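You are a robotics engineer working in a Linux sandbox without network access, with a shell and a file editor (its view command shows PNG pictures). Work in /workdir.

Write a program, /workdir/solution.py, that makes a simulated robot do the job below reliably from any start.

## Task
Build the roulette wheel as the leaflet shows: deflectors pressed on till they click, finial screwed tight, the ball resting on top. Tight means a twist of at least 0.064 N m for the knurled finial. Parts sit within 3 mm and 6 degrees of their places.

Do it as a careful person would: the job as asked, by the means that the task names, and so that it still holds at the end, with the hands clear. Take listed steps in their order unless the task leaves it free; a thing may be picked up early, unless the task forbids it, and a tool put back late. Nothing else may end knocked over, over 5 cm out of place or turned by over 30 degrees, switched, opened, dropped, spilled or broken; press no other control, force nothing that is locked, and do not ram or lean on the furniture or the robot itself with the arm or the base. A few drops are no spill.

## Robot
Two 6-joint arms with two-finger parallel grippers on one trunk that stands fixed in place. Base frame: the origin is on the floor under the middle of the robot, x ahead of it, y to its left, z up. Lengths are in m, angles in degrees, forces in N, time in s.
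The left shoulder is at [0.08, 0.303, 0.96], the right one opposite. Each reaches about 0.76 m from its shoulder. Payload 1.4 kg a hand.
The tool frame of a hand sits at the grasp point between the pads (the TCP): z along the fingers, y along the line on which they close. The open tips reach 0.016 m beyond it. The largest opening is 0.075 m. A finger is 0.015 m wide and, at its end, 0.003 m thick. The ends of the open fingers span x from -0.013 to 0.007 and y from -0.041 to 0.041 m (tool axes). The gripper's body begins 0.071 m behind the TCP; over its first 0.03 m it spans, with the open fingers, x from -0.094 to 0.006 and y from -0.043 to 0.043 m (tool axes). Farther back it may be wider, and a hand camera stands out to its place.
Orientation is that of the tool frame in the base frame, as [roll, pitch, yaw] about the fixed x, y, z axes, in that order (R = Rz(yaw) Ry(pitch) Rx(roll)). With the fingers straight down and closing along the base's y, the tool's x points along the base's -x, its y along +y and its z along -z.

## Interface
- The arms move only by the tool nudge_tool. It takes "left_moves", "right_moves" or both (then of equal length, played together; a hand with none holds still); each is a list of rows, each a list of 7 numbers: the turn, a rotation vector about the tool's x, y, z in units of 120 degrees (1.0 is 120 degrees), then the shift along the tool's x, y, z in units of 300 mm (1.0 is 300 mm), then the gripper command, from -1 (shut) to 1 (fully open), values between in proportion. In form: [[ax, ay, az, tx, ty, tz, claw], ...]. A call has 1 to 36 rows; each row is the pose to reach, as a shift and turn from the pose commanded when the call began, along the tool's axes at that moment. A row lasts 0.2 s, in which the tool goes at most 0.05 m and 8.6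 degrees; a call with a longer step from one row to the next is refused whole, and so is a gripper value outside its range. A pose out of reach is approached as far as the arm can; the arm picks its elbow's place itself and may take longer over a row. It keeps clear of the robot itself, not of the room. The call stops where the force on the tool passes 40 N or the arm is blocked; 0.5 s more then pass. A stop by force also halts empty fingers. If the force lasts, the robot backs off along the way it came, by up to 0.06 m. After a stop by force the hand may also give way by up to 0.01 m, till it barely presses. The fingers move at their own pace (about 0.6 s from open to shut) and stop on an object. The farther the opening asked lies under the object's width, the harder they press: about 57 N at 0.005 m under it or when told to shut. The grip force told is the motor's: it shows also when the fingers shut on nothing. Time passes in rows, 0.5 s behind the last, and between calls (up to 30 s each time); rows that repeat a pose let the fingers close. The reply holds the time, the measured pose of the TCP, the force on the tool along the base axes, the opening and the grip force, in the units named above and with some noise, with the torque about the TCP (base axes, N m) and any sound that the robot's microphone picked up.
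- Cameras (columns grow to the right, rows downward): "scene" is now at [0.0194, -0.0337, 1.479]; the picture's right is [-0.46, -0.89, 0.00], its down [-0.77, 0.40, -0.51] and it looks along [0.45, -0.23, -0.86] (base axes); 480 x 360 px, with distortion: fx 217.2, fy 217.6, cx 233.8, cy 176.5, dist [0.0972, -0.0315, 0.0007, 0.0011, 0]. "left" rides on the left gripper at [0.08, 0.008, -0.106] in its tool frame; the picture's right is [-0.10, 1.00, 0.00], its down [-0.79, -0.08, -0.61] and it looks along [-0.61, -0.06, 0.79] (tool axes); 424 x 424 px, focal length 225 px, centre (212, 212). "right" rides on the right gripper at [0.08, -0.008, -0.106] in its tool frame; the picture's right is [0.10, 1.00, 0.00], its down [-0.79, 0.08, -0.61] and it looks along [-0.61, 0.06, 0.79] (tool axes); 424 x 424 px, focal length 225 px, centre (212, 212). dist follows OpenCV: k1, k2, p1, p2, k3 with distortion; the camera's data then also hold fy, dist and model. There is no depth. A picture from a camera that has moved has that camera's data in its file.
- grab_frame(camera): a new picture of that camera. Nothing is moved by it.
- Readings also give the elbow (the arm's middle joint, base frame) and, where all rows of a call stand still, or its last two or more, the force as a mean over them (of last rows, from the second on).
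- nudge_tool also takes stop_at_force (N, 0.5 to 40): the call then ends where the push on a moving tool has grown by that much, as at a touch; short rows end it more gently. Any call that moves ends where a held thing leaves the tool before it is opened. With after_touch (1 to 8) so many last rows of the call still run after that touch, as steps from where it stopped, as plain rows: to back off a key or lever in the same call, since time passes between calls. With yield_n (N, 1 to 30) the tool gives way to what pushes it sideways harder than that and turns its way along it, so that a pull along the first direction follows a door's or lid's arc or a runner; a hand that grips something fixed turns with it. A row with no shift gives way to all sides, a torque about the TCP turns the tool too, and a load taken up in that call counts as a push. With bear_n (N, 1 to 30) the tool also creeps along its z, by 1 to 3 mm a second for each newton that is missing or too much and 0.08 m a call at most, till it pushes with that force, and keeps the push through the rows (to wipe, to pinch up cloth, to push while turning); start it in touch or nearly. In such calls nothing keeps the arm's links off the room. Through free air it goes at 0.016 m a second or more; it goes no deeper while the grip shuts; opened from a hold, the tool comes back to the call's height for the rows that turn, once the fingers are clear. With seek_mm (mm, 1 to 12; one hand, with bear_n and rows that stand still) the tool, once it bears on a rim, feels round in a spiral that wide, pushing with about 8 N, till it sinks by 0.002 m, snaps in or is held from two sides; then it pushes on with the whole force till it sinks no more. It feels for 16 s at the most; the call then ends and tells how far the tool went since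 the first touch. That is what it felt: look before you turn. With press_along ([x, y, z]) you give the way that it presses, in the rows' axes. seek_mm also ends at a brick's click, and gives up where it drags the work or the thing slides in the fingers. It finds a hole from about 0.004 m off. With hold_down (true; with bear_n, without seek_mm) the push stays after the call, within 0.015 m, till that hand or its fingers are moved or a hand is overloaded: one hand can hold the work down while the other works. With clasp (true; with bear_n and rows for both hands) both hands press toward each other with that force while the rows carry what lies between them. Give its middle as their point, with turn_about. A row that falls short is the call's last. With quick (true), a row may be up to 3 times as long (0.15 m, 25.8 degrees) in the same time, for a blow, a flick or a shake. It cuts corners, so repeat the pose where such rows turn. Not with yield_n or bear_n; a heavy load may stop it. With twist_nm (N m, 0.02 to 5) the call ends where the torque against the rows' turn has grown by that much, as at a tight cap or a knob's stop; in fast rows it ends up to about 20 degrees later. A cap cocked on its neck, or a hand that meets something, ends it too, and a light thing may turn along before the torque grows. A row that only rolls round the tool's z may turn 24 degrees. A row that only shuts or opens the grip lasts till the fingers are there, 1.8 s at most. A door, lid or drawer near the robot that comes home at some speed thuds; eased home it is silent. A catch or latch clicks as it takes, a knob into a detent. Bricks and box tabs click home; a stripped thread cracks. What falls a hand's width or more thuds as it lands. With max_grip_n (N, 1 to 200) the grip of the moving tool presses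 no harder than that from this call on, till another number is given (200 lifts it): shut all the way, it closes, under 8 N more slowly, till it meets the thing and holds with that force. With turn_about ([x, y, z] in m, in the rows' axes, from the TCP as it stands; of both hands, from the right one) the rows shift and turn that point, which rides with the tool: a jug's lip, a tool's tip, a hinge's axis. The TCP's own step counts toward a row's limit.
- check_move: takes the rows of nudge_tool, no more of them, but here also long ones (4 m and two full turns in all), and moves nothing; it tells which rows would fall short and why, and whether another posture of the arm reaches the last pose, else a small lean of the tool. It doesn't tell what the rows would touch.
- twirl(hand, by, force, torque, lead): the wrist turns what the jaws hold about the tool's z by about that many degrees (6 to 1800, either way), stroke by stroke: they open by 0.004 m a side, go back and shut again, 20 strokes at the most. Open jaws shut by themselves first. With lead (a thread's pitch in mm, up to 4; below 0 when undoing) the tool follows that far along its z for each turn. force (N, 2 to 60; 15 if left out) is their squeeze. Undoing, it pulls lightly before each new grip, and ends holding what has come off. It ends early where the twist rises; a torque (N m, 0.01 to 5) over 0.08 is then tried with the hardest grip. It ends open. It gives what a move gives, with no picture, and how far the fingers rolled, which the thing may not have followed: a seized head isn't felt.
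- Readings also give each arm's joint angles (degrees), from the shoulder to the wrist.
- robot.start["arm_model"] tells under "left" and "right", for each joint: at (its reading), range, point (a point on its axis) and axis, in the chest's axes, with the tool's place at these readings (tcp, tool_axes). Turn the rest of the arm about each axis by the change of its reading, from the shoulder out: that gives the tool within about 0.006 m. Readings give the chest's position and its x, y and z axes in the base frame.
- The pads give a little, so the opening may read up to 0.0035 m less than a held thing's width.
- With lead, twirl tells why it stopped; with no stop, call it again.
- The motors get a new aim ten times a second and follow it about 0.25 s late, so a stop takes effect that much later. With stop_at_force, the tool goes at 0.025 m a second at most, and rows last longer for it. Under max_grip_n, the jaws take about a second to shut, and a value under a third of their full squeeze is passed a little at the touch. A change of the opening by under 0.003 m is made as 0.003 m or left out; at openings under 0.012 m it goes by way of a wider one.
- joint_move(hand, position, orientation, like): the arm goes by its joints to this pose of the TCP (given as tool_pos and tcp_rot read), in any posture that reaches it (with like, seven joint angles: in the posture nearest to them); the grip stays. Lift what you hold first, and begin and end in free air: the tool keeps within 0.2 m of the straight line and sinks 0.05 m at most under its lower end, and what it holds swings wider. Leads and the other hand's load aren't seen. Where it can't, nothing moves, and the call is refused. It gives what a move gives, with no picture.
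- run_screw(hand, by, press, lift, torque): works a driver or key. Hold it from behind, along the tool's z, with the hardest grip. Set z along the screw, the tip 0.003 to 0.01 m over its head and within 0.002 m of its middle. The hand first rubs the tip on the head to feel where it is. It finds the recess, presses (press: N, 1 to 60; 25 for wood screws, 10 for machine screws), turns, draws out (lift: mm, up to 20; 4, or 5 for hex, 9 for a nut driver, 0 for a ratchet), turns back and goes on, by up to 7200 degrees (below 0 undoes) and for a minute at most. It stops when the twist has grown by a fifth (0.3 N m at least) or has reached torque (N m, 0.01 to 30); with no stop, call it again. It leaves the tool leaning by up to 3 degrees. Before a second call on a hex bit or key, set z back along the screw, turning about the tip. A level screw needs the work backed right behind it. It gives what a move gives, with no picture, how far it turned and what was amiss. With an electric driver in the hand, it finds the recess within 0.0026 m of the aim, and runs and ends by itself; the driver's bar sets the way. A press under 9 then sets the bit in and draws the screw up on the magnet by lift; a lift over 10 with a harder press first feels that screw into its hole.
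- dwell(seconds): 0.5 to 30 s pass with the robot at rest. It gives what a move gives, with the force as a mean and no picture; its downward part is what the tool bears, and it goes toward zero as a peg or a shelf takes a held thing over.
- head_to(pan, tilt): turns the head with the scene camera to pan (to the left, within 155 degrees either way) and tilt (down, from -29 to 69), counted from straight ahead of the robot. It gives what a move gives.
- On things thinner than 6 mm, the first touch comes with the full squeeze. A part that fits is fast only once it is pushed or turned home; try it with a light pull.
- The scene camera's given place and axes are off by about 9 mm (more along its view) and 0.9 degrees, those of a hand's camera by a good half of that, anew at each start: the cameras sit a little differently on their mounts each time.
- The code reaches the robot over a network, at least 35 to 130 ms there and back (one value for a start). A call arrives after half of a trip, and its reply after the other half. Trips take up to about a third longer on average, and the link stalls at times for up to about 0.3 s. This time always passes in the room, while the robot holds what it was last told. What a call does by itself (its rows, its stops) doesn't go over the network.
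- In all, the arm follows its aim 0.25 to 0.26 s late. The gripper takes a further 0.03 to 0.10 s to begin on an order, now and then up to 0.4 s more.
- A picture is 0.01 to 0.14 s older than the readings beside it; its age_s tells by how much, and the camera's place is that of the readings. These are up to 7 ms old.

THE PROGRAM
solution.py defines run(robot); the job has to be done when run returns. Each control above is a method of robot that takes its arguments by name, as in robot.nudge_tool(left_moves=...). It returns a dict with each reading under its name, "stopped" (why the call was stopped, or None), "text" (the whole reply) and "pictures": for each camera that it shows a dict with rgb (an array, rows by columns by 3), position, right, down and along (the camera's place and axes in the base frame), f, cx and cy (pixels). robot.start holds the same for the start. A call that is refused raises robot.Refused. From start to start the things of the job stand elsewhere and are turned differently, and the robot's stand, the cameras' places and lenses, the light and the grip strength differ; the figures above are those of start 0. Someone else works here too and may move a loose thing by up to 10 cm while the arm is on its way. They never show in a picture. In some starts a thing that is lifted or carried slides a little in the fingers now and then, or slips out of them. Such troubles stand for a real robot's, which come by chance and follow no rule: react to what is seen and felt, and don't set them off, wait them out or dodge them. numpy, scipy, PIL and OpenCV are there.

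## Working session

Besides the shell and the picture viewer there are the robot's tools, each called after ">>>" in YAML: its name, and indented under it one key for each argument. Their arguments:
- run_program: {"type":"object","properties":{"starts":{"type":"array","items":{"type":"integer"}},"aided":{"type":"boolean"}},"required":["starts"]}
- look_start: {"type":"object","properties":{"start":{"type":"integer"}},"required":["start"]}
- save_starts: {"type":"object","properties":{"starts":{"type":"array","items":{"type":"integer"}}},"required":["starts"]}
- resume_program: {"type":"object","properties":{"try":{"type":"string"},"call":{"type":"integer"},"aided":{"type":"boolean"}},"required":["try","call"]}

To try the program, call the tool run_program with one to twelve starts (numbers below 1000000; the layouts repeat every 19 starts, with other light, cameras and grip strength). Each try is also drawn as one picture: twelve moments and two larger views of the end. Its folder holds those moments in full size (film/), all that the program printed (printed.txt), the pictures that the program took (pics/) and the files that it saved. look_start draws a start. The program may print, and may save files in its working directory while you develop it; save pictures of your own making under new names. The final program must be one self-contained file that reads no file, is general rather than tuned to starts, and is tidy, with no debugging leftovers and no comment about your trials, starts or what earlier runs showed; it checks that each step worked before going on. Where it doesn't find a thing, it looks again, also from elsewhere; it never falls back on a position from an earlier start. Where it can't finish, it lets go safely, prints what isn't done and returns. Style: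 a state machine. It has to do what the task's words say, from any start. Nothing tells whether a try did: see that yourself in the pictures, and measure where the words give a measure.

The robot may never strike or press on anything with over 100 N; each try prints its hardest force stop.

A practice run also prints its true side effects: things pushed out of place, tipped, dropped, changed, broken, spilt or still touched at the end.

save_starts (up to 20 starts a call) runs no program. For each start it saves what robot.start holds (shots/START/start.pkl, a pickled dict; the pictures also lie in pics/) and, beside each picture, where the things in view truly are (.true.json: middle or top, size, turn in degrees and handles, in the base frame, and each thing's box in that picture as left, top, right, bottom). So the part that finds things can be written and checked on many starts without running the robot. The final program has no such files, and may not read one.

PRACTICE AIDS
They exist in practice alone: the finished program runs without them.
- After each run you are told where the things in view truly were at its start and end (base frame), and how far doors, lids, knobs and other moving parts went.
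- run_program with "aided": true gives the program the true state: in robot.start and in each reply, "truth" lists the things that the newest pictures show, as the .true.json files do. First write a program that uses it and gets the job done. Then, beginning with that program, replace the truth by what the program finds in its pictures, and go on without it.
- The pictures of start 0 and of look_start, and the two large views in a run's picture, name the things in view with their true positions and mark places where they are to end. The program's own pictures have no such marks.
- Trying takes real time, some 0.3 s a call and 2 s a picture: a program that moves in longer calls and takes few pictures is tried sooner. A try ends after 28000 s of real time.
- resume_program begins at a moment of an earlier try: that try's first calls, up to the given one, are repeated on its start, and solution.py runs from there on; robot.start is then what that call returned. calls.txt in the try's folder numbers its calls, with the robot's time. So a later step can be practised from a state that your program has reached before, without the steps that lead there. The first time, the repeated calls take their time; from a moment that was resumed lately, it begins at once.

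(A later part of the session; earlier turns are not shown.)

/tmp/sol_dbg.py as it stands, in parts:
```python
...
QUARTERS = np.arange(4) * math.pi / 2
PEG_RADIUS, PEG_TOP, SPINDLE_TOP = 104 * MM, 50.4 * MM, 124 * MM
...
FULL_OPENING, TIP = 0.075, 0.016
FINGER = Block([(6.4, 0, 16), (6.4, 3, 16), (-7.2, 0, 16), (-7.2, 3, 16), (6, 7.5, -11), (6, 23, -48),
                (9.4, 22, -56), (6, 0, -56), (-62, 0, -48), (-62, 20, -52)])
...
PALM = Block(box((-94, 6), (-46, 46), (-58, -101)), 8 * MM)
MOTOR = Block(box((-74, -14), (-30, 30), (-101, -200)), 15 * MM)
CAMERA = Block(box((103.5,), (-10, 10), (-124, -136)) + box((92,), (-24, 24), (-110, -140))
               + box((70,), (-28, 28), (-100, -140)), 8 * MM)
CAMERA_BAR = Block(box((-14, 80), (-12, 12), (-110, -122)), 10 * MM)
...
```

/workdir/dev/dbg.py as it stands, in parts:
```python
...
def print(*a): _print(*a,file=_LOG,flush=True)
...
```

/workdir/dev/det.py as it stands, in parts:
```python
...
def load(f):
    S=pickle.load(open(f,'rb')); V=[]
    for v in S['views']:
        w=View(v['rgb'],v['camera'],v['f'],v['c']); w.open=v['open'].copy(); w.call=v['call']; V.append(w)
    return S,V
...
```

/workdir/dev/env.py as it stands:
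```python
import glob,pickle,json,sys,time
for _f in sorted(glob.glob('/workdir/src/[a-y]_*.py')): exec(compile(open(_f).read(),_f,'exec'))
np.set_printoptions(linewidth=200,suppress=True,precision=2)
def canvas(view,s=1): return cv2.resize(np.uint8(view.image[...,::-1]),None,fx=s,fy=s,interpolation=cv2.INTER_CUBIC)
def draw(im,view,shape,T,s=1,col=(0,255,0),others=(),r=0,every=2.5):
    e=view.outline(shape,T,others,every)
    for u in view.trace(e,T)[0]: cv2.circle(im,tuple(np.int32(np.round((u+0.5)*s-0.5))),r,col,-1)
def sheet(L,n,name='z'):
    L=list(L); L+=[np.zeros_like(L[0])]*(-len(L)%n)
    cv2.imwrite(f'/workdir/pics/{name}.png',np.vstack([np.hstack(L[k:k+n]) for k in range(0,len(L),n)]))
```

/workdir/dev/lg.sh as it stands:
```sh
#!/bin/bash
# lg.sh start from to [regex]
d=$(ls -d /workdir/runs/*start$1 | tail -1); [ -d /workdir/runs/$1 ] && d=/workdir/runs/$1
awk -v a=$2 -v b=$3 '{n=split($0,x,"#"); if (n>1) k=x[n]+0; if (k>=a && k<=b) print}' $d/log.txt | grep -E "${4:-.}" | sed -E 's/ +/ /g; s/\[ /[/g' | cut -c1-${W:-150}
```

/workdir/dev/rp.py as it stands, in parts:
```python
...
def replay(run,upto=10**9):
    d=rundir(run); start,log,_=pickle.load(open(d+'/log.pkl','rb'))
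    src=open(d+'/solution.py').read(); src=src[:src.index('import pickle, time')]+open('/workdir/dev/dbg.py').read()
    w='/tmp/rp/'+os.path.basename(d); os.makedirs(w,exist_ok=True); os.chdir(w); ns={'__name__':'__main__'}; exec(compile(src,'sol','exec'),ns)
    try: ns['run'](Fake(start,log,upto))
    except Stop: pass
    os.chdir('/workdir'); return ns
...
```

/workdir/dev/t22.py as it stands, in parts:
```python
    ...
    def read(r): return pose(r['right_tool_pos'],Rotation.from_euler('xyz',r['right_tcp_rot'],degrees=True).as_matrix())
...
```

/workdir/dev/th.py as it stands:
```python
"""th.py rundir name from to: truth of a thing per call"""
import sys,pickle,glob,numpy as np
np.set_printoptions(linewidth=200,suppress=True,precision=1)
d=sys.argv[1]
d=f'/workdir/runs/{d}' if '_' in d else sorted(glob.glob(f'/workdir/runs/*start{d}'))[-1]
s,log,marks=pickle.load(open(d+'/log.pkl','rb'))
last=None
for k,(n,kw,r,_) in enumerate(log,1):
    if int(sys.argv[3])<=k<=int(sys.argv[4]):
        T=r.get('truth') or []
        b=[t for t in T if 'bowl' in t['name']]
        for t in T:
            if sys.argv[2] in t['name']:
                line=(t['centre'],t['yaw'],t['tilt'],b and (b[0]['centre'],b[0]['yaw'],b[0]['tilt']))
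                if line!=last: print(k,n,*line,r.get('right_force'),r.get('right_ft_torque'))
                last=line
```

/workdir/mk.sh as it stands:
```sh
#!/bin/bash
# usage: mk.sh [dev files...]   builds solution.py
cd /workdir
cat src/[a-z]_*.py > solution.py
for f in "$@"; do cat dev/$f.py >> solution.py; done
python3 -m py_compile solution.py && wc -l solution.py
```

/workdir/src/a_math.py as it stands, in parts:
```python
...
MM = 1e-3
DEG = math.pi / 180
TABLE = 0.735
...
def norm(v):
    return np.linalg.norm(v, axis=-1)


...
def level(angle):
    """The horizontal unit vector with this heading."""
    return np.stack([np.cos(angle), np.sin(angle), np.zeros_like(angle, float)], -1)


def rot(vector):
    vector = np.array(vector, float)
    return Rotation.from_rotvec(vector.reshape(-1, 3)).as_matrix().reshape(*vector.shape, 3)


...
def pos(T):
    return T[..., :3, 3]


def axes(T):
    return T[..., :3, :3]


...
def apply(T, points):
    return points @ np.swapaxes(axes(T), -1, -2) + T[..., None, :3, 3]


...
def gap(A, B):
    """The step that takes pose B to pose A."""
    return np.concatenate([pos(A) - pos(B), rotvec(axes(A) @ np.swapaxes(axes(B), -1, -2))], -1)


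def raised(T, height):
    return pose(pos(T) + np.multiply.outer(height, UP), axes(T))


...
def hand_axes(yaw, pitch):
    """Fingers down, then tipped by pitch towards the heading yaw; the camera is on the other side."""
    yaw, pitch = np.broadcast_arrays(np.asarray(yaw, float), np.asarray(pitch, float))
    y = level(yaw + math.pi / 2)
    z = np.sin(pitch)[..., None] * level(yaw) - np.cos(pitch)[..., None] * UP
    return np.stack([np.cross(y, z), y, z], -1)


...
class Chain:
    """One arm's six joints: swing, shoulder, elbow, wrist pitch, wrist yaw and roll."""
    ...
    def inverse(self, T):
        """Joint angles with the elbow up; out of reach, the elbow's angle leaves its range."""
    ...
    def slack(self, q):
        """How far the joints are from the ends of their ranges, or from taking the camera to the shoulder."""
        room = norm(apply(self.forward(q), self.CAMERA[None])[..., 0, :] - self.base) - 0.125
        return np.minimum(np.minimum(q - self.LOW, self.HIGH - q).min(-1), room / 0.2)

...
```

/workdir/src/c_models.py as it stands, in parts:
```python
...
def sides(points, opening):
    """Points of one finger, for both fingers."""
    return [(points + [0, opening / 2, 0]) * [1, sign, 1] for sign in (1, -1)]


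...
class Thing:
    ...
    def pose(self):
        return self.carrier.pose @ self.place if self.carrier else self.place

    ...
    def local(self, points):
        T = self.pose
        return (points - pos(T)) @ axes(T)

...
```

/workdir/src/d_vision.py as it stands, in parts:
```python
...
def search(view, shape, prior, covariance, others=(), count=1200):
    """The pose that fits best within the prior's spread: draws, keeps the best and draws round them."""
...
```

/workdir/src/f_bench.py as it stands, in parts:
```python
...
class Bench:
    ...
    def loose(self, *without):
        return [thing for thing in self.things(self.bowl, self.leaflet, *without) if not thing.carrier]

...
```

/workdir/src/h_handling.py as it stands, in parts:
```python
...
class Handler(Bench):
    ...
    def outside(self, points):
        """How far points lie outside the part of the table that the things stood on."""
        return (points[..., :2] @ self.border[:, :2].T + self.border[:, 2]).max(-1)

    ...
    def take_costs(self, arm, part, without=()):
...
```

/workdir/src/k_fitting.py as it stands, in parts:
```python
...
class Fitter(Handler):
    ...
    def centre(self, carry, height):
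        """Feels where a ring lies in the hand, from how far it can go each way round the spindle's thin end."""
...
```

```bash
cd /workdir; ./mk.sh dbg; cat > dev/t43.py <<'E'
exec(open('/workdir/dev/env.py').read())
import re
out=pickle.load(open('/workdir/runs/043_start0/probe.pkl','rb'))
def dist(P,lo,hi):
    d=np.maximum(lo-P,P-hi); return np.where(d.max(-1)>0,norm(np.maximum(d,0)),d.max(-1))
parts=dict(fing=np.vstack(sides(FINGER.points,0.0375)),palm=PALM.points,motor=MOTOR.points,cam=CAMERA.points,bar=CAMERA_BAR.points)
rows=[]
for side,T,t in out:
    m=re.search(r'\(row (\d+): ([^;]*); short by ([\d.]+) m',t)
    if not m or 'meet' not in m.group(2): continue
    k=int(m.group(1))-1; short=float(m.group(3))
    if k==0: continue
    H=pose(pos(T[k])+[short,0,0],axes(T[k]))
    d={n:dist(apply(H,P),np.array([-0.3,-0.44,0.80]),np.array([0.16,0.44,0.85])).min() for n,P in parts.items()}
    n=min(d,key=d.get); P=apply(H,parts[n]); p=P[dist(P,np.array([-0.3,-0.44,0.80]),np.array([0.16,0.44,0.85])).argmin()]
    rows.append(f"{side[0]} {pos(H)[1]:.2f} z{pos(H)[2]:.2f} {n} {d[n]*1e3:.0f} {(p*1e3).astype(int)}")
for i in range(0,len(rows),3): print(' | '.join(rows[i:i+3]))
E
python3 dev/t43.py
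```

```text
2252 solution.py
l 0.12 z0.75 cam 10 [165  95 858] | l 0.12 z0.75 cam -2 [157 110 829] | l 0.12 z0.75 cam 14 [172  52 855]
l 0.12 z0.75 cam 15 [173 187 855] | l 0.12 z0.75 cam 3 [162 245 838] | l 0.12 z0.78 fing 2 [161 160 836]
l 0.12 z0.78 cam 2 [161 110 851] | l 0.12 z0.78 palm 20 [179 130 838] | l 0.12 z0.78 palm 21 [180 109 838]
l 0.12 z0.78 cam 6 [166 238 851] | l 0.12 z0.82 fing 3 [162 153 847] | l 0.12 z0.82 fing 5 [164 156 851]
l 0.12 z0.82 fing 22 [181 127 854] | l 0.12 z0.82 fing 22 [181 112 854] | l 0.12 z0.82 fing 22 [179 129 859]
l 0.12 z0.86 fing 4 [164 143 849] | l 0.12 z0.86 fing 7 [164 145 854] | l 0.12 z0.86 fing 21 [179 122 857]
l 0.12 z0.86 fing 21 [179 117 857] | l 0.12 z0.86 fing 20 [178 116 858] | l 0.50 z0.75 cam 2 [161 440 851]
l 0.50 z0.75 palm 18 [176 446 808] | l 0.50 z0.75 cam 1 [160 374 838] | l 0.50 z0.78 palm 18 [176 446 838]
l 0.50 z0.78 cam 4 [163 381 851] | l 0.50 z0.82 fing 24 [182 445 851] | l 0.50 z0.82 fing 28 [177 460 858]
r -0.05 z0.75 cam 10 [163 -74 860] | r -0.05 z0.75 cam -2 [157 -60 829] | r -0.05 z0.75 cam 14 [ 172 -117  855]
r -0.05 z0.75 cam 3 [ 162 -175  838] | r -0.05 z0.78 fing 2 [161  -9 836] | r -0.05 z0.78 cam 2 [161 -60 851]
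r -0.05 z0.78 palm 20 [179 -39 838] | r -0.05 z0.78 cam 5 [ 165 -168  851] | r -0.05 z0.82 fing 3 [162 -16 847]
r -0.05 z0.82 fing 5 [164 -13 851] | r -0.05 z0.82 fing 21 [180 -42 854] | r -0.05 z0.82 fing 23 [180 -59 859]
r -0.05 z0.86 fing 3 [163 -26 849] | r -0.05 z0.86 fing 7 [164 -24 854] | r -0.05 z0.86 fing 21 [179 -47 857]
r -0.05 z0.86 fing 20 [178 -46 858] | r -0.55 z0.75 cam 1 [ 160 -424  838] | r -0.55 z0.78 cam 4 [ 163 -431  851]
```

```bash
cd /workdir; W=130 dev/lg.sh 7 150 340 'STATE (PICK|FIT|VER|SEA)|carry|dab|lower|height|gripped|HEARD|blocked|FIT:|VERIFY:|PICK:|The |STOPP|found|held|aligned|see bowl (0|-)' | head -80; python3 dev/th.py 7 bowl 1 700 | cut -c1-60
```

```text
gripped 11.50 49.70 [-0.84 1.59 0.01 -0.03 0.15 0.27] #158
STATE FIT 11 204.30 cpu 52 #159
held 0.91 36 [-0.25 0.02 -0.06 0. -0.27 -0.19] #162
aligned 18.00 [-0.59 0.47 0.72 -0.12 -0.07 -0.13] #163
held 0.74 36 [-0.35 0.09 -0.05 0.01 -0.38 0.2 ] #164
held 0.65 37 [-0.12 -0.05 -0.04 -0.01 -0.18 1.4 ] #169
dab 0 [0.72 -0.9 1.32] [0. 0. 0.] [-1.8 -0.6 0.4] #169
lower 0.00 [-0.43 -0.5 -1.42] [-3.9 0.6 7.9] None #170
 HEARD snap call 171
 STOPPED stopped in row 8 (left hand): the arm was blocked; the commanded pose is now the call 171
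lower 0.00 [0.76 -2.34 0.75] [0. 0.1 0.6] snap stopped in row 8 (left hand): the arm was blocked; the commanded pose is now the me
STATE VERIFY 11 204.30 cpu 53 #174
height deflector 0.69 0.50 #175
carry deflector 5.00 left 1.00 table [0.5 0.22 0.73] #175
carry deflector 5.11 left 1.00 table [0.51 0.26 0.73] #178
STATE PICK 10 204.30 cpu 56 #178
gripped 11.50 50.10 [-0.34 -0.5 0.06 0.13 0.07 0.01] #189
held 0.62 42 [-0.38 0.01 -0.13 0.04 -0.08 -0.37] #191
carry deflector 4.13 left 53.00 seat [0.1 0. 0.05] #199
carry deflector 4.12 left 53.00 seat [0.1 0. 0.05] #201
STATE PICK 10 204.30 cpu 57 #201
gripped 11.50 49.80 [-0.64 0.28 -0.33 0.05 -0.13 -0.04] #214
STATE FIT 10 204.30 cpu 58 #215
held 0.76 37 [0.33 -0.01 0.12 0. 0.53 -0.35] #218
aligned 18.00 [-0.43 1.06 0.35 0.11 -0.05 -0.26] #219
held 0.79 35 [-0.86 -0.05 -0.31 -0.01 0.31 0.12] #220
see bowl 0.77 118 1.61 [-0.44 0.97 -0.41 0.1 0.13 0.07] #220
held 0.68 38 [0.17 0.18 0.16 0.04 0.6 -0.25] #225
see bowl 0.65 121 2.27 [-0.04 0.41 -0.09 -0.02 0.09 0.09] #225
FIT: the bowl is not where it was
carry deflector 5.77 left 53.00 table [0.56 0.29 0.73] #231
held 0.74 34 [-0.21 0. -0.07 -0. 0.27 0.18] #232
carry deflector 3.94 left 53.00 seat [0.1 0. 0.05] #240
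carry deflector 3.94 left 53.00 seat [0.1 0. 0.05] #244
STATE PICK 10 204.30 cpu 61 #244
gripped 11.50 50.20 [-0.09 -1.01 -0.24 0.22 0.04 0.15] #258
STATE FIT 10 204.30 cpu 62 #259
held 0.65 40 [-0.11 0.06 0.03 -0.02 -0.48 0.06] #262
see bowl 0.90 64 1.72 [0.26 -1.23 -0.26 0.06 -0.06 -0.32] #262
aligned 18.00 [0.49 -0.56 -0.38 -0.38 0.21 -0.08] #263
held 0.32 39 [-0.05 -0.07 -0.04 -0. -0.49 -0.78] #264
see bowl 0.67 109 0.91 [0.04 0.7 0.24 -0.01 0.04 0.04] #264
FIT: the bowl is not where it was
carry deflector 2.15 left 53.00 table [0.63 0.19 0.73] #265
held 0.89 41 [-0.37 0.01 -0.15 0.02 0.35 0.44] #266
carry deflector 3.98 left 53.00 seat [0.1 0. 0.05] #281
carry deflector 3.98 left 53.00 seat [0.1 0. 0.05] #284
STATE PICK 10 204.30 cpu 64 #284
gripped 11.50 50.30 [-0.29 -0.21 -0.87 0.04 0.17 -0.07] #299
STATE FIT 10 204.30 cpu 65 #300
held 0.73 52 [1.67 0.1 0.46 0.06 0.41 0.41] #303
see bowl 0.77 56 0.49 [-0.12 -0.49 0.68 -0.1 -0.05 0.04] #303
aligned 18.00 [-0.53 -0.16 1.68 0.05 0.02 -0.13] #304
held 0.79 31 [-5.61 -0.8 -1.9 -0.16 0.28 -0.83] #305
see bowl 0.71 102 0.54 [-0.26 0.12 -0.44 0.04 0.06 -0.13] #305
held 0.67 47 [2.26 0.08 0.75 0.12 0.41 0.86] #312
dab 0 [0.39 3.15 -0.01] [0. 0. 0.] [-2.9 2.2 2.8] #312
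 STOPPED stopped in row 10 (left hand): the arm was blocked; the commanded pose is now th call 313
lower 0.00 [2.46 1.17 3.03] [1.1 -1.3 0.4] stopped in row 10 (left hand): the arm was blocked; the commanded pose is now the measu
 STOPPED stopped in row 17 (left hand): the arm was blocked; the commanded pose is now th call 314
lower 0.00 [-2.48 3.72 0.13] [0.8 -1. -0.7] stopped in row 17 (left hand): the arm was blocked; the commanded pose is now the meas
 STOPPED stopped in row 23 (left hand): the arm was blocked (hand on something outside); call 315
lower 0.00 [-20.66 19.42 -28.91] [-1.5 1.1 1.7] stopped in row 23 (left hand): the arm was blocked (hand on something outside); th
lower 11.00 [-24.4 20.67 6.88] [2.4 -2.1 -0.9] None #316
held 0.03 35 [-0.49 0.12 -0.08 0.03 -0. -0.1 ] #325
see bowl 0.64 99 13.29 [-1.41 1.8 -0.77 -0.11 0.45 0.22] #325
FIT: the bowl is not where it was
carry deflector 2.15 left 53.00 table [0.66 0.14 0.73] #326
held 0.04 49 [2.58 0.29 0.85 0.1 -0.1 -1.66] #327
1 nudge_tool [0.554, 0.01, 0.797] -48.0 0 ([0.554, 0.01, 0.7
315 nudge_tool [0.552, 0.011, 0.797] -48.0 0 ([0.552, 0.011,
316 nudge_tool [0.547, 0.015, 0.797] -48.0 0 ([0.547, 0.015,
```

```bash
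cd /workdir; W=130 dev/lg.sh 13 190 250 'STATE (PICK|FIT|VER|SEA)|carry|dab|lower|height|gripped|HEARD|blocked|FIT:|VERIFY:|PICK:|The |STOPP|found|held|aligned|see bowl' | head -50; python3 dev/th.py 13 bowl 1 700 | cut -c1-60; cat dev/hd.py | head -3;  python3 dev/ov.py 13 0 208 218 229 232
```

```text
gripped 11.50 52.30 [-0.8 0.96 -0.04 0.11 -0.04 0.21] #200
STATE FIT 10 141.80 cpu 48 #201
held 0.71 41 [0.4 0.05 0.09 -0.02 0.42 1.06] #204
see bowl 1.32 54 1.91 [-0.49 1.18 -0.16 0.14 0.04 -0.01] #204
aligned 18.00 [-0.11 0.69 -1.17 0.24 0.08 0.02] #206
held -0.10 53 [1.46 1.02 0.69 0.02 0.07 0.01] #207
see bowl 1.51 59 1.07 [0.55 0.07 0.55 0.03 -0.05 0.03] #207
held -0.02 34 [-1.05 0.25 -0.23 0.05 0.03 0.24] #216
see bowl 1.53 58 0.48 [0.3 0.18 0.19 0.01 -0.01 0.03] #216
dab 0 [-0.17 -0.58 6.91] [0. 0. 0.] [-0.1 0.8 0.6] #216
lower 11.00 [5.69 -6.54 10.73] [-4.1 1.8 0.3] None #217
held -0.05 39 [0.64 0.34 0.27 0.08 0.08 -0.24] #226
see bowl 1.04 83 2.26 [-0.44 -0.38 -0.34 0.09 0. -0.19] #226
dab 1 [1.57 -0.03 5.19] [0. 0. 0.] [0.3 -0.1 1.7] #226
lower 0.00 [0.56 1.02 1.41] [-1.7 1.1 9.6] None #227
 STOPPED stopped in row 9 (left hand): the arm was blocked; the commanded pose is now the call 228
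lower 0.00 [1.55 0.04 3.6 ] [-2.7 0.6 0.1] stopped in row 9 (left hand): the arm was blocked; the commanded pose is now the measur
 STOPPED stopped in row 24 (left hand): the arm was blocked (hand on something outside); call 229
lower 0.00 [-17.76 15.53 -31.48] [-3.1 1.8 1.2] stopped in row 24 (left hand): the arm was blocked (hand on something outside); th
lower 11.00 [-24.51 15.42 1.9 ] [-2.8 1.7 -0.2] None #230
blocked [29.29 10.96 10.36] [-8.2 5.6 3.4] #232
FIT: something is in the way of the left hand
carry deflector 5.54 left 53.00 table [0.54 0.37 0.73] #233
held 0.14 40 [0.74 0.03 0.23 -0.01 0.08 0.51] #234
carry deflector 3.70 left 53.00 seat [0.1 0. 0.05] #243
STATE SEARCH 10 141.80 cpu 52 #245
see bowl 1.05 70 65.02 [-11.38 6.28 -0.49 -0.03 0.09 0.91] #248
1 nudge_tool [0.554, -0.002, 0.797] -45.0 0 ([0.554, -0.002,
229 nudge_tool [0.55, 0.001, 0.797] -45.0 0 ([0.55, 0.001, 0
230 nudge_tool [0.542, 0.005, 0.797] -46.0 0 ([0.542, 0.005,
"""hd.py rundir from to : truth of the deflector nearest the hand, in the bowl's frame"""
import sys,pickle,glob,numpy as np
np.set_printoptions(linewidth=200,suppress=True,precision=1)
```

View /workdir/pics/z.png

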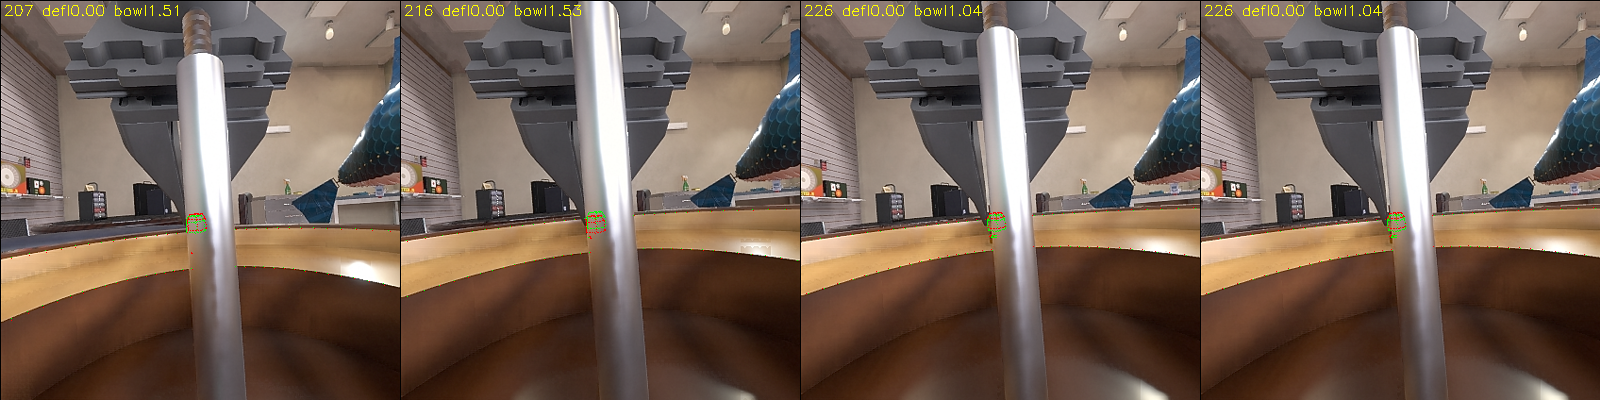

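```bash
cd /workdir; python3 - <<'E'
import glob,re,collections
C=collections.Counter()
for f in sorted(glob.glob('/workdir/runs/0[234]*/log.txt')):
    cur=None
    for l in open(f):
        w=l.split()
        if w and w[0]=='carry': cur=l.strip()
        if w and w[0]=='gripped' and cur and 'deflector' in cur:
            C[round(float(w[1]))]+=1
            if not 10.5<float(w[1])<12: print(f[14:26],cur[:70],l.strip()[:80])
print(C)
E
python3 - <<'E'
exec(open('/workdir/dev/env.py').read())
# best pitch per peg, arm and grasp yaw in the far layouts
for name,(bx,by,byaw) in {'2':(0,0,0),'6':(.498,.032,-45),'7':(.554,.010,-48),'13':(.554,-.002,-45)}.items():
    if name=='2':
        t=[t for t in json.load(open(glob.glob('/workdir/shots/2/pics/*scene*.true.json')[0])) if 'bowl' in t['name']][0]; bx,by,byaw=*t['centre'][:2],t['yaw']
    print('layout',name,bx,by,byaw)
    for a in QUARTERS:
        p=np.array([bx,by,TABLE+0.054])+PEG_RADIUS*level(a+byaw*DEG); out=[]
        for side,sg in (('L',1),('R',-1)):
            ch=Chain([0.06,0.3*sg,0.96])
            for yaw in (0,36,-36,90):
                best=None
                for pitch in range(0,63,2):
                    for flip in (0,180):
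                        R=hand_axes((byaw+yaw+flip)*DEG,pitch*DEG); T=pose(p-TIP*R[:,2],R); q=ch.inverse(np.array([T,raised(T,0.02)]))
                        if best is None and ch.slack(q).min()>3*DEG and q[0,2]>40*DEG: best=pitch
                out.append(f'{side}{yaw}:{best}')
        print('  ',int(a/DEG),p[:2],' '.join(out))
E
```

```text
032_start8/l carry deflector 1.20 right 1.00 seat [-0.1   0.    0.05] gripped 0.00 42.70 [ 0.07 -0.48  0.95  0.05  0.04  0.02]
032_start8/l carry deflector 4.21 right 1.00 table [ 0.32 -0.57  0.73] gripped 13.70 55.80 [-0.01 -1.7   1.26  0.27 -0.12  0.14]
032_start9/l carry deflector 1.24 right 1.00 seat [-0.1   0.    0.05] gripped 0.00 39.10 [ 1.23 -0.25  4.71  0.    0.34 -0.11]
032_start9/l carry deflector 1.63 right 1.00 seat [-0.   -0.1   0.05] gripped 0.00 40.00 [-1.18  0.02 -2.26  0.06 -0.25  0.32]
035_start5/l carry deflector 1.08 right 1.00 seat [0.1  0.   0.05] #62 gripped 0.00 37.30 [-0.27  0.32  0.5  -0.04 -0.14 -0.07] #74
035_start5/l carry deflector 3.71 right 1.00 seat [0.   0.1  0.05] #206 gripped 0.00 36.20 [ 1.51  0.4   1.34 -0.08  0.19  0.03] #219
035_start5/l carry deflector 7.97 right 1.00 seat [0.   0.1  0.05] #247 gripped 0.00 40.80 [-1.13 -0.37  0.66 -0.02 -0.17  0.24] #262
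035_start5/l carry deflector 5.46 right 41.00 table [ 0.48 -0.1   0.73] #370 gripped 13.80 52.40 [-1.52 -0.37 -0.27  0.06 -0.05 -0.13] #381
036_start11/ carry deflector 4.57 left 1.00 table [ 0.36 -0.03  0.73] #242 gripped 13.80 58.80 [ 0.2   0.68  0.13  0.12 -0.14  0.07] #252
036_start14/ carry deflector 5.06 right 1.00 table [ 0.44 -0.14  0.73] #206 gripped 13.70 53.00 [ 0.14  1.13  1.17 -0.16 -0.08  0.03] #222
036_start14/ carry deflector 1.80 right 1.00 seat [0.   0.1  0.05] #234 gripped 12.90 53.10 [ 0.46  0.34  2.86  0.06 -0.02  0.15] #250
036_start5/l carry deflector 5.51 right 41.00 table [ 0.39 -0.55  0.73] #236 gripped 13.80 53.00 [-1.56  0.35  0.36 -0.36  0.07 -0.52] #247
036_start8/l carry deflector 4.36 right 21.00 table [ 0.31 -0.15  0.73] #143 gripped 13.70 55.70 [-0.74 -0.16 -1.66 -0.01  0.04  0.08] #153
036_start8/l carry deflector 6.23 right 13.00 table [ 0.4  -0.57  0.73] #334 gripped 13.70 55.90 [-0.04 -0.3   0.58 -0.04 -0.17  0.08] #351
037_start8/l carry deflector 4.40 right 21.00 table [ 0.36 -0.15  0.73] #188 gripped 13.70 56.30 [ 0.97 -0.74  0.93  0.13  0.26 -0.04] #198
037_start8/l carry deflector 5.36 right 17.00 table [ 0.42 -0.54  0.73] #244 gripped 13.70 55.80 [ 0.72 -0.67 -0.13  0.07  0.03 -0.3 ] #260
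042_start5/l carry deflector 5.28 right 41.00 table [ 0.36 -0.64  0.73] #151 gripped 13.80 53.00 [ 0.38  0.12 -0.25 -0.11  0.15 -0.17] #161
042_start6/l carry deflector 6.05 left 1.00 table [0.47 0.33 0.73] #261 gripped 13.70 53.80 [ 0.08  0.41  0.59 -0.01 -0.06 -0.08] #272
042_start7/l carry deflector 28.35 right 45.00 table [0.31 0.21 0.73] #416 gripped 0.00 37.40 [ 3.74  0.15  1.92 -0.51  0.65 -0.86] #431
042_start7/l carry deflector 30.50 right 45.00 table [0.41 0.27 0.73] #435 gripped 0.00 38.50 [ 1.85 -0.54  0.31  0.04  0.11  0.08] #449
Counter({12: 92, 11: 64, 14: 11, 0: 8, 13: 1})Traceback (most recent call last):
  File "<stdin>", line 5, in <module>
TypeError: string indices must be integers, not 'str'
```

```bash
cd /workdir; grep -E '^ *(2|6|7|13)\b' layouts.txt | cut -c1-700; python3 - <<'E'
exec(open('/workdir/dev/env.py').read())
d=json.load(open(glob.glob('/workdir/shots/2/pics/*scene*.true.json')[0])); d=d if isinstance(d,list) else [v for v in d.values() if isinstance(v,list)][0]
t=[t for t in d if 'bowl' in t['name']][0]
for name,(bx,by,byaw) in {'2':(*t['centre'][:2],t['yaw']),'6':(.498,.032,-45),'7':(.554,.010,-48),'13':(.554,-.002,-45)}.items():
    print('layout',name,bx,by,byaw)
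    for a in QUARTERS:
        p=np.array([bx,by,TABLE+0.054])+PEG_RADIUS*level(a+byaw*DEG); out=[]
        for side,sg in (('L',1),('R',-1)):
            ch=Chain([0.06,0.3*sg,0.96])
            for yaw in (0,36,-36,90):
                best=None
                for pitch in range(0,63,2):
                    for flip in (0,180):
                        R=hand_axes((byaw+yaw+flip)*DEG,pitch*DEG); T=pose(p-TIP*R[:,2],R); q=ch.inverse(np.array([T,raised(T,0.02)]))
                        if best is None and ch.slack(q).min()>3*DEG and q[0,2]>40*DEG: best=pitch
                out.append(f'{side}{yaw}:{best}')
        print('  ',int(a/DEG),p[:2],' '.join(out))
E
```

```text
layout 2 0.535 0.002 -45.0
   0 [ 0.61 -0.07] L0:44 L36:48 L-36:None L90:None R0:None R36:32 R-36:None R90:30
   90 [0.61 0.08] L0:30 L36:28 L-36:48 L90:None R0:None R36:60 R-36:None R90:44
   180 [0.46 0.08] L0:0 L36:0 L-36:0 L90:0 R0:None R36:24 R-36:24 R90:18
   270 [ 0.46 -0.07] L0:18 L36:20 L-36:20 L90:None R0:0 R36:0 R-36:0 R90:0
layout 6 0.498 0.032 -45
   0 [ 0.57 -0.04] L0:34 L36:36 L-36:44 L90:None R0:None R36:26 R-36:None R90:24
   90 [0.57 0.11] L0:18 L36:18 L-36:26 L90:30 R0:None R36:60 R-36:None R90:42
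   180 [0.42 0.11] L0:0 L36:0 L-36:0 L90:0 R0:None R36:24 R-36:22 R90:18
   270 [ 0.42 -0.04] L0:8 L36:6 L-36:6 L90:0 R0:0 R36:0 R-36:0 R90:0
layout 7 0.554 0.01 -48
   0 [ 0.62 -0.07] L0:48 L36:50 L-36:None L90:None R0:None R36:36 R-36:None R90:32
   90 [0.63 0.08] L0:34 L36:32 L-36:None L90:None R0:None R36:None R-36:None R90:50
   180 [0.48 0.09] L0:2 L36:2 L-36:0 L90:0 R0:None R36:34 R-36:34 R90:24
   270 [ 0.48 -0.06] L0:18 L36:20 L-36:22 L90:None R0:0 R36:0 R-36:0 R90:4
layout 13 0.554 -0.002 -45
   0 [ 0.63 -0.08] L0:50 L36:52 L-36:None L90:None R0:None R36:36 R-36:None R90:34
   90 [0.63 0.07] L0:34 L36:32 L-36:58 L90:None R0:None R36:None R-36:None R90:48
   180 [0.48 0.07] L0:2 L36:2 L-36:0 L90:0 R0:None R36:26 R-36:30 R90:20
   270 [ 0.48 -0.08] L0:22 L36:24 L-36:24 L90:None R0:0 R36:0 R-36:0 R90:2
```

```bash
cd /workdir; cat > dev/t44.py <<'E'
exec(open('/workdir/dev/env.py').read())
import re
def P(r,s): return pose(r[s+'_tool_pos'],Rotation.from_euler('xyz',r[s+'_tcp_rot'],degrees=True).as_matrix())
big=[]
for f in sorted(glob.glob('/workdir/runs/04[02]*/log.pkl')):
    s,log,m=pickle.load(open(f,'rb')); cmd={k:P(s,k) for k in('left','right')}; meas=dict(cmd); bad={k:False for k in cmd}
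    for k,(n,kw,r,_) in enumerate(log,1):
        if n!='nudge_tool' or 'text' not in r: continue
        side='left' if 'left_moves' in kw else 'right'; rows=np.array(kw[side+'_moves'])
        C=cmd[side]@pose(rows[:,3:6]*0.3,rot(rows[:,:3]*120*DEG)); M=P(r,side)
        if r['stopped']:
            if 'blocked' in r['stopped']:
                j=int(re.search(r'row (\d+)',r['stopped']).group(1))-1
                g=gap(C[j],meas[side]); g0=gap(C[j-2],meas[side]); print(f[14:25],k,'row',j+1,len(rows),'shift',g[:3]/MM,round(norm(g[:3])/MM),'turn',round(norm(g[3:])/DEG,1),'| 2 rows before',round(norm(g0[:3])/MM),round(norm(g0[3:])/DEG,1))
            cmd[side]=M
        elif 'out of reach' in r['text']: cmd[side]=M
        else:
            cmd[side]=C[-1]; g=gap(C[-1],M); big.append((round(norm(g[:3])/MM),round(norm(g[3:])/DEG,1),r[side+'_force'][2],f[14:25],k))
        meas[side]=M
print(sorted(big)[-8:]); print(sorted(big,key=lambda b:b[1])[-8:])
E
python3 dev/t44.py; python3 - <<'E'
import glob,re
# force at which the snap came, with pitch
for f in sorted(glob.glob('/workdir/runs/0[34]*/log.txt'))[-32:]:
    out=[];L=open(f).read().split('\n');prev=0;pitch=''
    for i,l in enumerate(L):
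        w=l.split()
        if w and w[0]=='carry' and len(w)>5: pitch=w[4].split('.')[0]
        if w and w[0]=='dab': prev=0
        if w and w[0]=='lower' and w[1]=='0.00':
            fz=float(re.findall(r'\[(.*?)\]',l)[1].split()[2])
            if 'HEARD snap' in L[i-1] or 'HEARD snap' in L[i-2] and 'STOP' in L[i-1]: out.append(f'p{pitch}:{prev:.0f}-{fz:.0f}')
            prev=fz
    if out: print(f[14:25],*out)
E
```

```text
042_start13 228 row 9 9 shift [ -82.76   52.89 -127.88] 161 turn 24.8 | 2 rows before 155 23.8
042_start13 229 row 24 24 shift [-140.98   89.25 -178.9 ] 245 turn 39.6 | 2 rows before 237 38.4
042_start6/ 249 row 7 7 shift [-61.88  47.61 -87.26] 117 turn 19.2 | 2 rows before 111 18.1
042_start7/ 171 row 8 8 shift [-74.59  32.59 -95.61] 126 turn 19.9 | 2 rows before 120 19.0
042_start7/ 313 row 10 10 shift [-41.13  27.95 -72.09] 88 turn 14.0 | 2 rows before 81 12.9
042_start7/ 314 row 17 17 shift [ -82.26   53.44 -123.49] 158 turn 24.7 | 2 rows before 151 23.7
042_start7/ 315 row 23 23 shift [-135.69   86.55 -172.07] 236 turn 38.3 | 2 rows before 228 37.1
[(51, np.float64(7.0), 8.8, '042_start6/', 320), (55, np.float64(8.5), 9.1, '042_start7/', 139), (58, np.float64(9.3), 9.5, '042_start13', 124), (70, np.float64(10.9), 9.2, '042_start13', 160), (70, np.float64(11.2), 8.8, '042_start6/', 248), (74, np.float64(11.4), 7.9, '042_start7/', 170), (94, np.float64(14.0), 9.6, '042_start13', 227), (94, np.float64(15.5), 11.6, '042_start13', 125)]
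[(34, np.float64(7.5), 13.1, '040_start0/', 143), (55, np.float64(8.5), 9.1, '042_start7/', 139), (58, np.float64(9.3), 9.5, '042_start13', 124), (70, np.float64(10.9), 9.2, '042_start13', 160), (70, np.float64(11.2), 8.8, '042_start6/', 248), (74, np.float64(11.4), 7.9, '042_start7/', 170), (94, np.float64(14.0), 9.6, '042_start13', 227), (94, np.float64(15.5), 11.6, '042_start13', 125)]
032_start9/ p9:0-7 p9:7-7
035_start0/ p9:0-9 p17:0-8 p5:0-10 p41:9-14
035_start1/ p1:9-14 p5:0-7 p1:8-14 p9:8-12
035_start12 p1:0-10 p9:0-9 p17:0-11 p1:0-9
035_start14 p1:9-13 p5:0-8 p-7:12-16 p1:9-15
035_start18 p1:9-13 p9:0-8 p1:0-8
035_start5/ p17:0-11 p21:0-9 p1:0-8
036_start0/ p9:8-13 p17:0-8 p1:0-6 p41:9-14
036_start11 p1:0-11 p13:8-13 p17:0-9 p1:0-10
036_start14 p1:13-18 p33:0-8 p1:0-7 p1:9-12
036_start15 p1:0-8 p1:0-8 p17:0-7 p-7:0-5
036_start5/ p13:10-13 p17:0-11 p21:0-7 p1:0-9
036_start8/ p17:9-14 p25:0-8 p1:0-9 p1:0-9
037_start0/ p9:10-13 p17:0-8 p1:0-9 p53:9-13
037_start1/ p1:0-10 p9:8-14 p1:0-12 p9:0-9
037_start11 p17:0-10 p9:0-8 p1:0-13 p1:8-14
037_start15 p1:0-8 p1:0-8 p-3:0-10
037_start5/ p13:0-12 p17:0-13 p21:0-11
037_start8/ p17:0-9 p-3:0-9 p1:0-10
040_start0/ p9:0-8 p17:0-10 p41:9-13 p37:0-8
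042_start1/ p1:0-11 p9:0-11 p1:0-9
042_start11 p1:0-9 p13:9-15 p17:0-6 p1:0-10
042_start13 p13:0-9 p29:10-12 p41:0-9
042_start5/ p13:12-13 p17:0-8 p21:8-16 p1:0-12
042_start6/ p9:0-7 p17:0-8 p41:9-2 p29:0-9
042_start7/ p17:0-9 p29:0-9 p45:8-1
```

```bash
cd /workdir; python3 - <<'E'
import glob,re,pickle,numpy as np
for f in sorted(glob.glob('/workdir/runs/0[34]*/log.txt'))[-45:]:
    out=[]
    try: s,log,m=pickle.load(open(f[:-3]+'pkl','rb'))
    except Exception: continue
    B=[]; cur=None
    for n,kw,r,_ in log:
        b=[t for t in r.get('truth') or [] if 'bowl' in t['name']]
        if b: cur=np.array(b[0]['centre'])
        B.append(cur)
    lastgood=None
    for l in open(f):
        w=l.split()
        if w[:2]==['see','bowl'] and '#' in l:
            k=int(l.split('#')[1])-1
            if B[k] is None: continue
            if float(w[2])>=0.7 and float(w[4])<30: lastgood=B[k]
            elif int(w[3])>40 and lastgood is not None: out.append(f"{w[2]}/{w[3]}/{float(w[4]):.0f}{'M' if np.linalg.norm(B[k]-lastgood)>0.004 else ''}")
    if out: print(f[14:25],*out[:14])
E
```

```text
035_start12 0.50/206/45M
036_start5/ 0.22/101/7M 0.32/92/1M 0.05/69/10M 0.26/85/0M 0.25/79/34M 0.02/61/10M 0.30/61/11M 0.25/76/38M 0.25/120/1M 0.26/65/10M 0.33/80/19M 0.27/90/4M 0.23/82/23M 0.33/65/42M
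037_start0/ 0.24/138/3M
037_start1/ 0.40/149/26M 1.15/216/84M 1.15/215/83M 1.15/216/88M 1.15/214/86M
037_start15 0.55/108/39M 0.69/116/36M 0.12/69/4M 0.32/71/5M 0.43/72/19M 0.27/77/25M 0.56/116/29M 0.36/76/22M
037_start8/ 0.36/148/18M
040_start1/ -0.01/213/4M
042_start13 1.05/70/65M 1.05/131/45M 0.50/111/7 1.14/120/33 1.26/91/85 1.19/130/40 0.94/101/59 1.10/131/47 1.12/94/82 0.39/96/2 0.84/99/35 0.33/88/5 1.33/128/73 0.54/120/15
042_start7/ 0.65/121/2 0.67/109/1 0.64/99/13M
```

```bash
cd /workdir; python3 dev/th.py 6 numbered 426 462; sed -n '/def hides/,/def distance/p' src/b_shapes.py | head -90
```

```text
426 nudge_tool [0.738, -0.073, 0.752] -43.0 0 ([0.498, 0.032, 0.797], -45.0, 0) [2.4, -0.2, -1.0] [-0.02, 0.05, -0.02]
429 nudge_tool [0.738, -0.073, 0.752] -48.0 0 ([0.498, 0.032, 0.797], -45.0, 0) [5.2, 1.5, 0.1] [0.01, 0.11, 0.01]
430 nudge_tool [0.727, -0.076, 0.772] -48.0 1 ([0.498, 0.032, 0.797], -45.0, 0) [3.6, 1.1, -1.7] [0.02, 0.04, -0.02]
431 nudge_tool [0.713, -0.081, 0.855] -48.0 0 ([0.498, 0.032, 0.797], -45.0, 0) [3.1, 0.3, -0.7] [-0.01, 0.03, -0.02]
432 nudge_tool [0.503, 0.036, 0.925] -50.0 0 ([0.498, 0.032, 0.797], -45.0, 0) [1.5, 1.7, -2.2] [-0.03, 0.07, 0.02]
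433 nudge_tool [0.501, 0.034, 0.902] -50.0 1 ([0.498, 0.032, 0.797], -45.0, 0) [0.8, 0.5, -1.4] [-0.09, 0.09, -0.01]
435 nudge_tool [0.499, 0.032, 0.886] -45.0 1 ([0.498, 0.032, 0.797], -45.0, 0) [-1.6, -1.4, -2.6] [0.05, 0.01, -0.01]
437 nudge_tool [0.499, 0.033, 0.881] -45.0 2 ([0.498, 0.032, 0.797], -45.0, 0) [-0.5, 0.4, -0.6] [0.01, 0.04, -0.02]
438 nudge_tool [0.498, 0.033, 0.876] -44.0 1 ([0.498, 0.032, 0.797], -45.0, 0) [-2.2, -0.6, -2.3] [0.0, 0.01, 0.0]
439 nudge_tool [0.5, 0.034, 0.879] -45.0 1 ([0.498, 0.032, 0.797], -45.0, 0) [-1.3, -1.6, -2.6] [0.01, 0.01, 0.02]
440 nudge_tool [0.5, 0.033, 0.878] -45.0 1 ([0.498, 0.032, 0.797], -45.0, 0) [1.2, 1.2, -2.3] [0.02, 0.03, -0.01]
441 nudge_tool [0.499, 0.032, 0.877] -45.0 1 ([0.498, 0.032, 0.797], -45.0, 0) [0.6, 0.2, -1.1] [0.01, 0.02, -0.01]
442 nudge_tool [0.498, 0.032, 0.877] -45.0 1 ([0.498, 0.032, 0.797], -45.0, 0) [0.9, 1.2, -1.3] [0.01, 0.04, 0.0]
443 nudge_tool [0.498, 0.034, 0.877] -44.0 1 ([0.498, 0.032, 0.797], -45.0, 0) [-0.1, 0.7, -2.1] [-0.01, 0.03, 0.01]
444 nudge_tool [0.497, 0.034, 0.869] -44.0 0 ([0.498, 0.032, 0.797], -45.0, 0) [-0.9, -1.0, -1.4] [-0.01, 0.05, 0.0]
447 nudge_tool [0.497, 0.032, 0.868] -44.0 0 ([0.498, 0.032, 0.797], -45.0, 0) [1.4, 1.4, -1.4] [-0.01, 0.01, 0.01]
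448 nudge_tool [0.498, 0.031, 0.869] -45.0 1 ([0.498, 0.032, 0.797], -45.0, 0) [-0.2, 0.2, -2.0] [-0.02, 0.05, 0.03]
449 nudge_tool [0.5, 0.031, 0.865] -45.0 1 ([0.498, 0.032, 0.797], -45.0, 0) [-1.8, -1.8, 1.1] [-0.07, 0.1, 0.02]
450 nudge_tool [0.501, 0.032, 0.865] -45.0 1 ([0.498, 0.032, 0.797], -45.0, 0) [-2.2, -2.6, 3.0] [-0.11, 0.18, 0.03]
451 nudge_tool [0.501, 0.034, 0.862] -30.0 8 ([0.498, 0.032, 0.797], -45.0, 0) [-3.6, -0.5, 1.3] [-0.09, 0.06, -0.07]
452 nudge_tool [0.501, 0.033, 0.862] -45.0 8 ([0.498, 0.032, 0.797], -45.0, 0) [-0.4, -1.0, 0.1] [-0.05, 0.06, 0.01]
453 nudge_tool [0.499, 0.032, 0.867] -46.0 9 ([0.498, 0.032, 0.797], -45.0, 0) [0.3, -0.3, -1.7] [0.01, -0.05, 0.01]
454 nudge_tool [0.498, 0.033, 0.869] -45.0 9 ([0.498, 0.032, 0.797], -45.0, 0) [2.3, 1.5, -1.9] [-0.01, -0.03, -0.02]
456 nudge_tool [0.499, 0.032, 0.782] -47.0 0 ([0.498, 0.032, 0.797], -45.0, 0) [-0.4, 0.0, -0.6] [-0.02, 0.06, 0.02]
    def hides(self, points, eye):
        """Which of the points this shape hides from the eye."""
        ray = unit(eye - points)
        nearest = dot(self.centre - points, ray)
        half = np.sqrt(np.maximum(self.reach ** 2 - dot(self.centre - points, self.centre - points)
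                                  + nearest ** 2, 0))
        enter, leave = np.maximum(nearest - half, 0), np.minimum(nearest + half, norm(eye - points))
        hidden = leave > enter
        along = enter[hidden, None] + np.outer((leave - enter)[hidden], np.linspace(0.08, 1, 40) ** 1.7)
        inside = self.distance(points[hidden, None] + along[..., None] * ray[hidden, None]) < -0.3 * MM
        hidden[hidden] = inside.any(1)
        return hidden

    def edges(self, eye, spacing):
        edges = np.vstack([carry_edges(T, solid.edges((eye - pos(T)) @ axes(T), spacing))
                           for solid, T in self.solids])
        return edges[~self.hides(edges[:, :3], eye)]


def box(xs, ys, zs):
    return [(x, y, z) for x in xs for y in ys for z in zs]


def at_mm(x, y, z, turn=(0, 0, 0)):
    return pose(np.array([x, y, z]) * MM, rot(turn))
```

```bash
cd /workdir; W=130 dev/lg.sh 13 233 246 | head -30; cat > dev/t45.py <<'E'
import sys; sys.path.insert(0,'/workdir/dev'); from rp import *
ns=replay('042_start13',245); globals().update(ns)
for p in B.parts:
    if p.name=='deflector' and p not in B.fitted:
        print=__builtins__.print
        print(p.place is None or (p.pose,p.askew,p.inspected,p.tried,[B.take_costs(a,p).min() for a in B.arms]))
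        print(B.leaflet.local(p.centre[None]), B.outside(p.centre))
E
OMP_NUM_THREADS=1 python3 dev/t45.py; python3 dev/hd.py 042_start13 233 246 | tail -5
```

```text
STATE CHOOSE 10 141.80 cpu 49 #233
carry deflector 5.54 left 53.00 table [0.54 0.37 0.73] #233
STATE SET_DOWN 10 141.80 cpu 50 #233
held 0.14 40 [0.74 0.03 0.23 -0.01 0.08 0.51] #234
down [0.96 -0.42 2.58 -0.04 -0.55 -0.03] [-4.2 -1. 5.9] #240
STATE CHOOSE 10 141.80 cpu 51 #243
carry deflector 3.70 left 53.00 seat [0.1 0. 0.05] #243
STATE INSPECT 10 141.80 cpu 51 #243
see deflector 0.51 79 4.49 [6.9 -4.08 0.92 -0.51 -0.27 -9.97] #245
see finial 1.23 112 3.84 [-0.12 -1.46 -2.27 0.62 0.13 -0.14] #245
STATE CHOOSE 10 141.80 cpu 52 #245
STATE SEARCH 10 141.80 cpu 52 #245
STATE SURVEY 10 141.80 cpu 52 #245
241 [ 175.1 -464.6 1067.9] [-0.6, 0.0, 0.1] ([0.467, -0.067, 0.79], 134.0, 0) ([0.542, 0.005, 0.797], -46.0, 0) 0.0749 
242 [ 175.1 -464.6 1067.9] [0.1, -0.2, 0.7] ([0.467, -0.067, 0.79], 134.0, 0) ([0.542, 0.005, 0.797], -46.0, 0) 0.0749 
243 [ 175.1 -464.6 1067.9] [-0.2, 0.0, 0.5] ([0.467, -0.067, 0.79], 134.0, 0) ([0.542, 0.005, 0.797], -46.0, 0) 0.0749 
244 [ 175.1 -464.6 1067.9] [-0.4, 0.9, -0.9] ([0.467, -0.067, 0.79], 134.0, 0) ([0.542, 0.005, 0.797], -46.0, 0) 0.0749 
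246 [ 175.1 -464.6 1067.9] [-0.1, 0.1, -1.0] ([0.467, -0.067, 0.79], 134.0, 0) ([0.542, 0.005, 0.797], -46.0, 0) 0.0749 Traceback (most recent call last):
  File "/workdir/dev/t45.py", line 5, in <module>
    print=__builtins__.print
          ^^^^^^^^^^^^^^^^^^
AttributeError: 'dict' object has no attribute 'print'
```

```bash
cd /workdir; cat > dev/t45.py <<'E'
import sys; sys.path.insert(0,'/workdir/dev'); from rp import *
ns=replay('042_start13',245); globals().update(ns); print=ns['_print']
for p in B.parts:
    if p.name=='deflector' and p not in B.fitted:
        print(p.place is None or (p.pose,p.askew,p.inspected,p.tried,[B.take_costs(a,p).min() for a in B.arms]))
        print(B.leaflet.local(p.centre[None]), B.outside(p.centre))
        print([(o.name,norm(o.centre-p.centre)) for o in B.loose(p) if norm(o.centre-p.centre)<0.15])
E
OMP_NUM_THREADS=1 python3 dev/t45.py; python3 dev/ov.py 13 0 245
```

```text
(array([[ 0.99, -0.15, -0.  ,  0.54],
       [ 0.15,  0.99,  0.  ,  0.37],
       [ 0.  , -0.  ,  1.  ,  0.74],
       [ 0.  ,  0.  ,  0.  ,  1.  ]]), False, True, [], [np.float64(inf), np.float64(inf)])
[[-0.24 -0.02  0.01]] -0.03039510981520449
[('finial', np.float64(0.12700795846452992)), ('collar', np.float64(0.13360549492255455))]
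```

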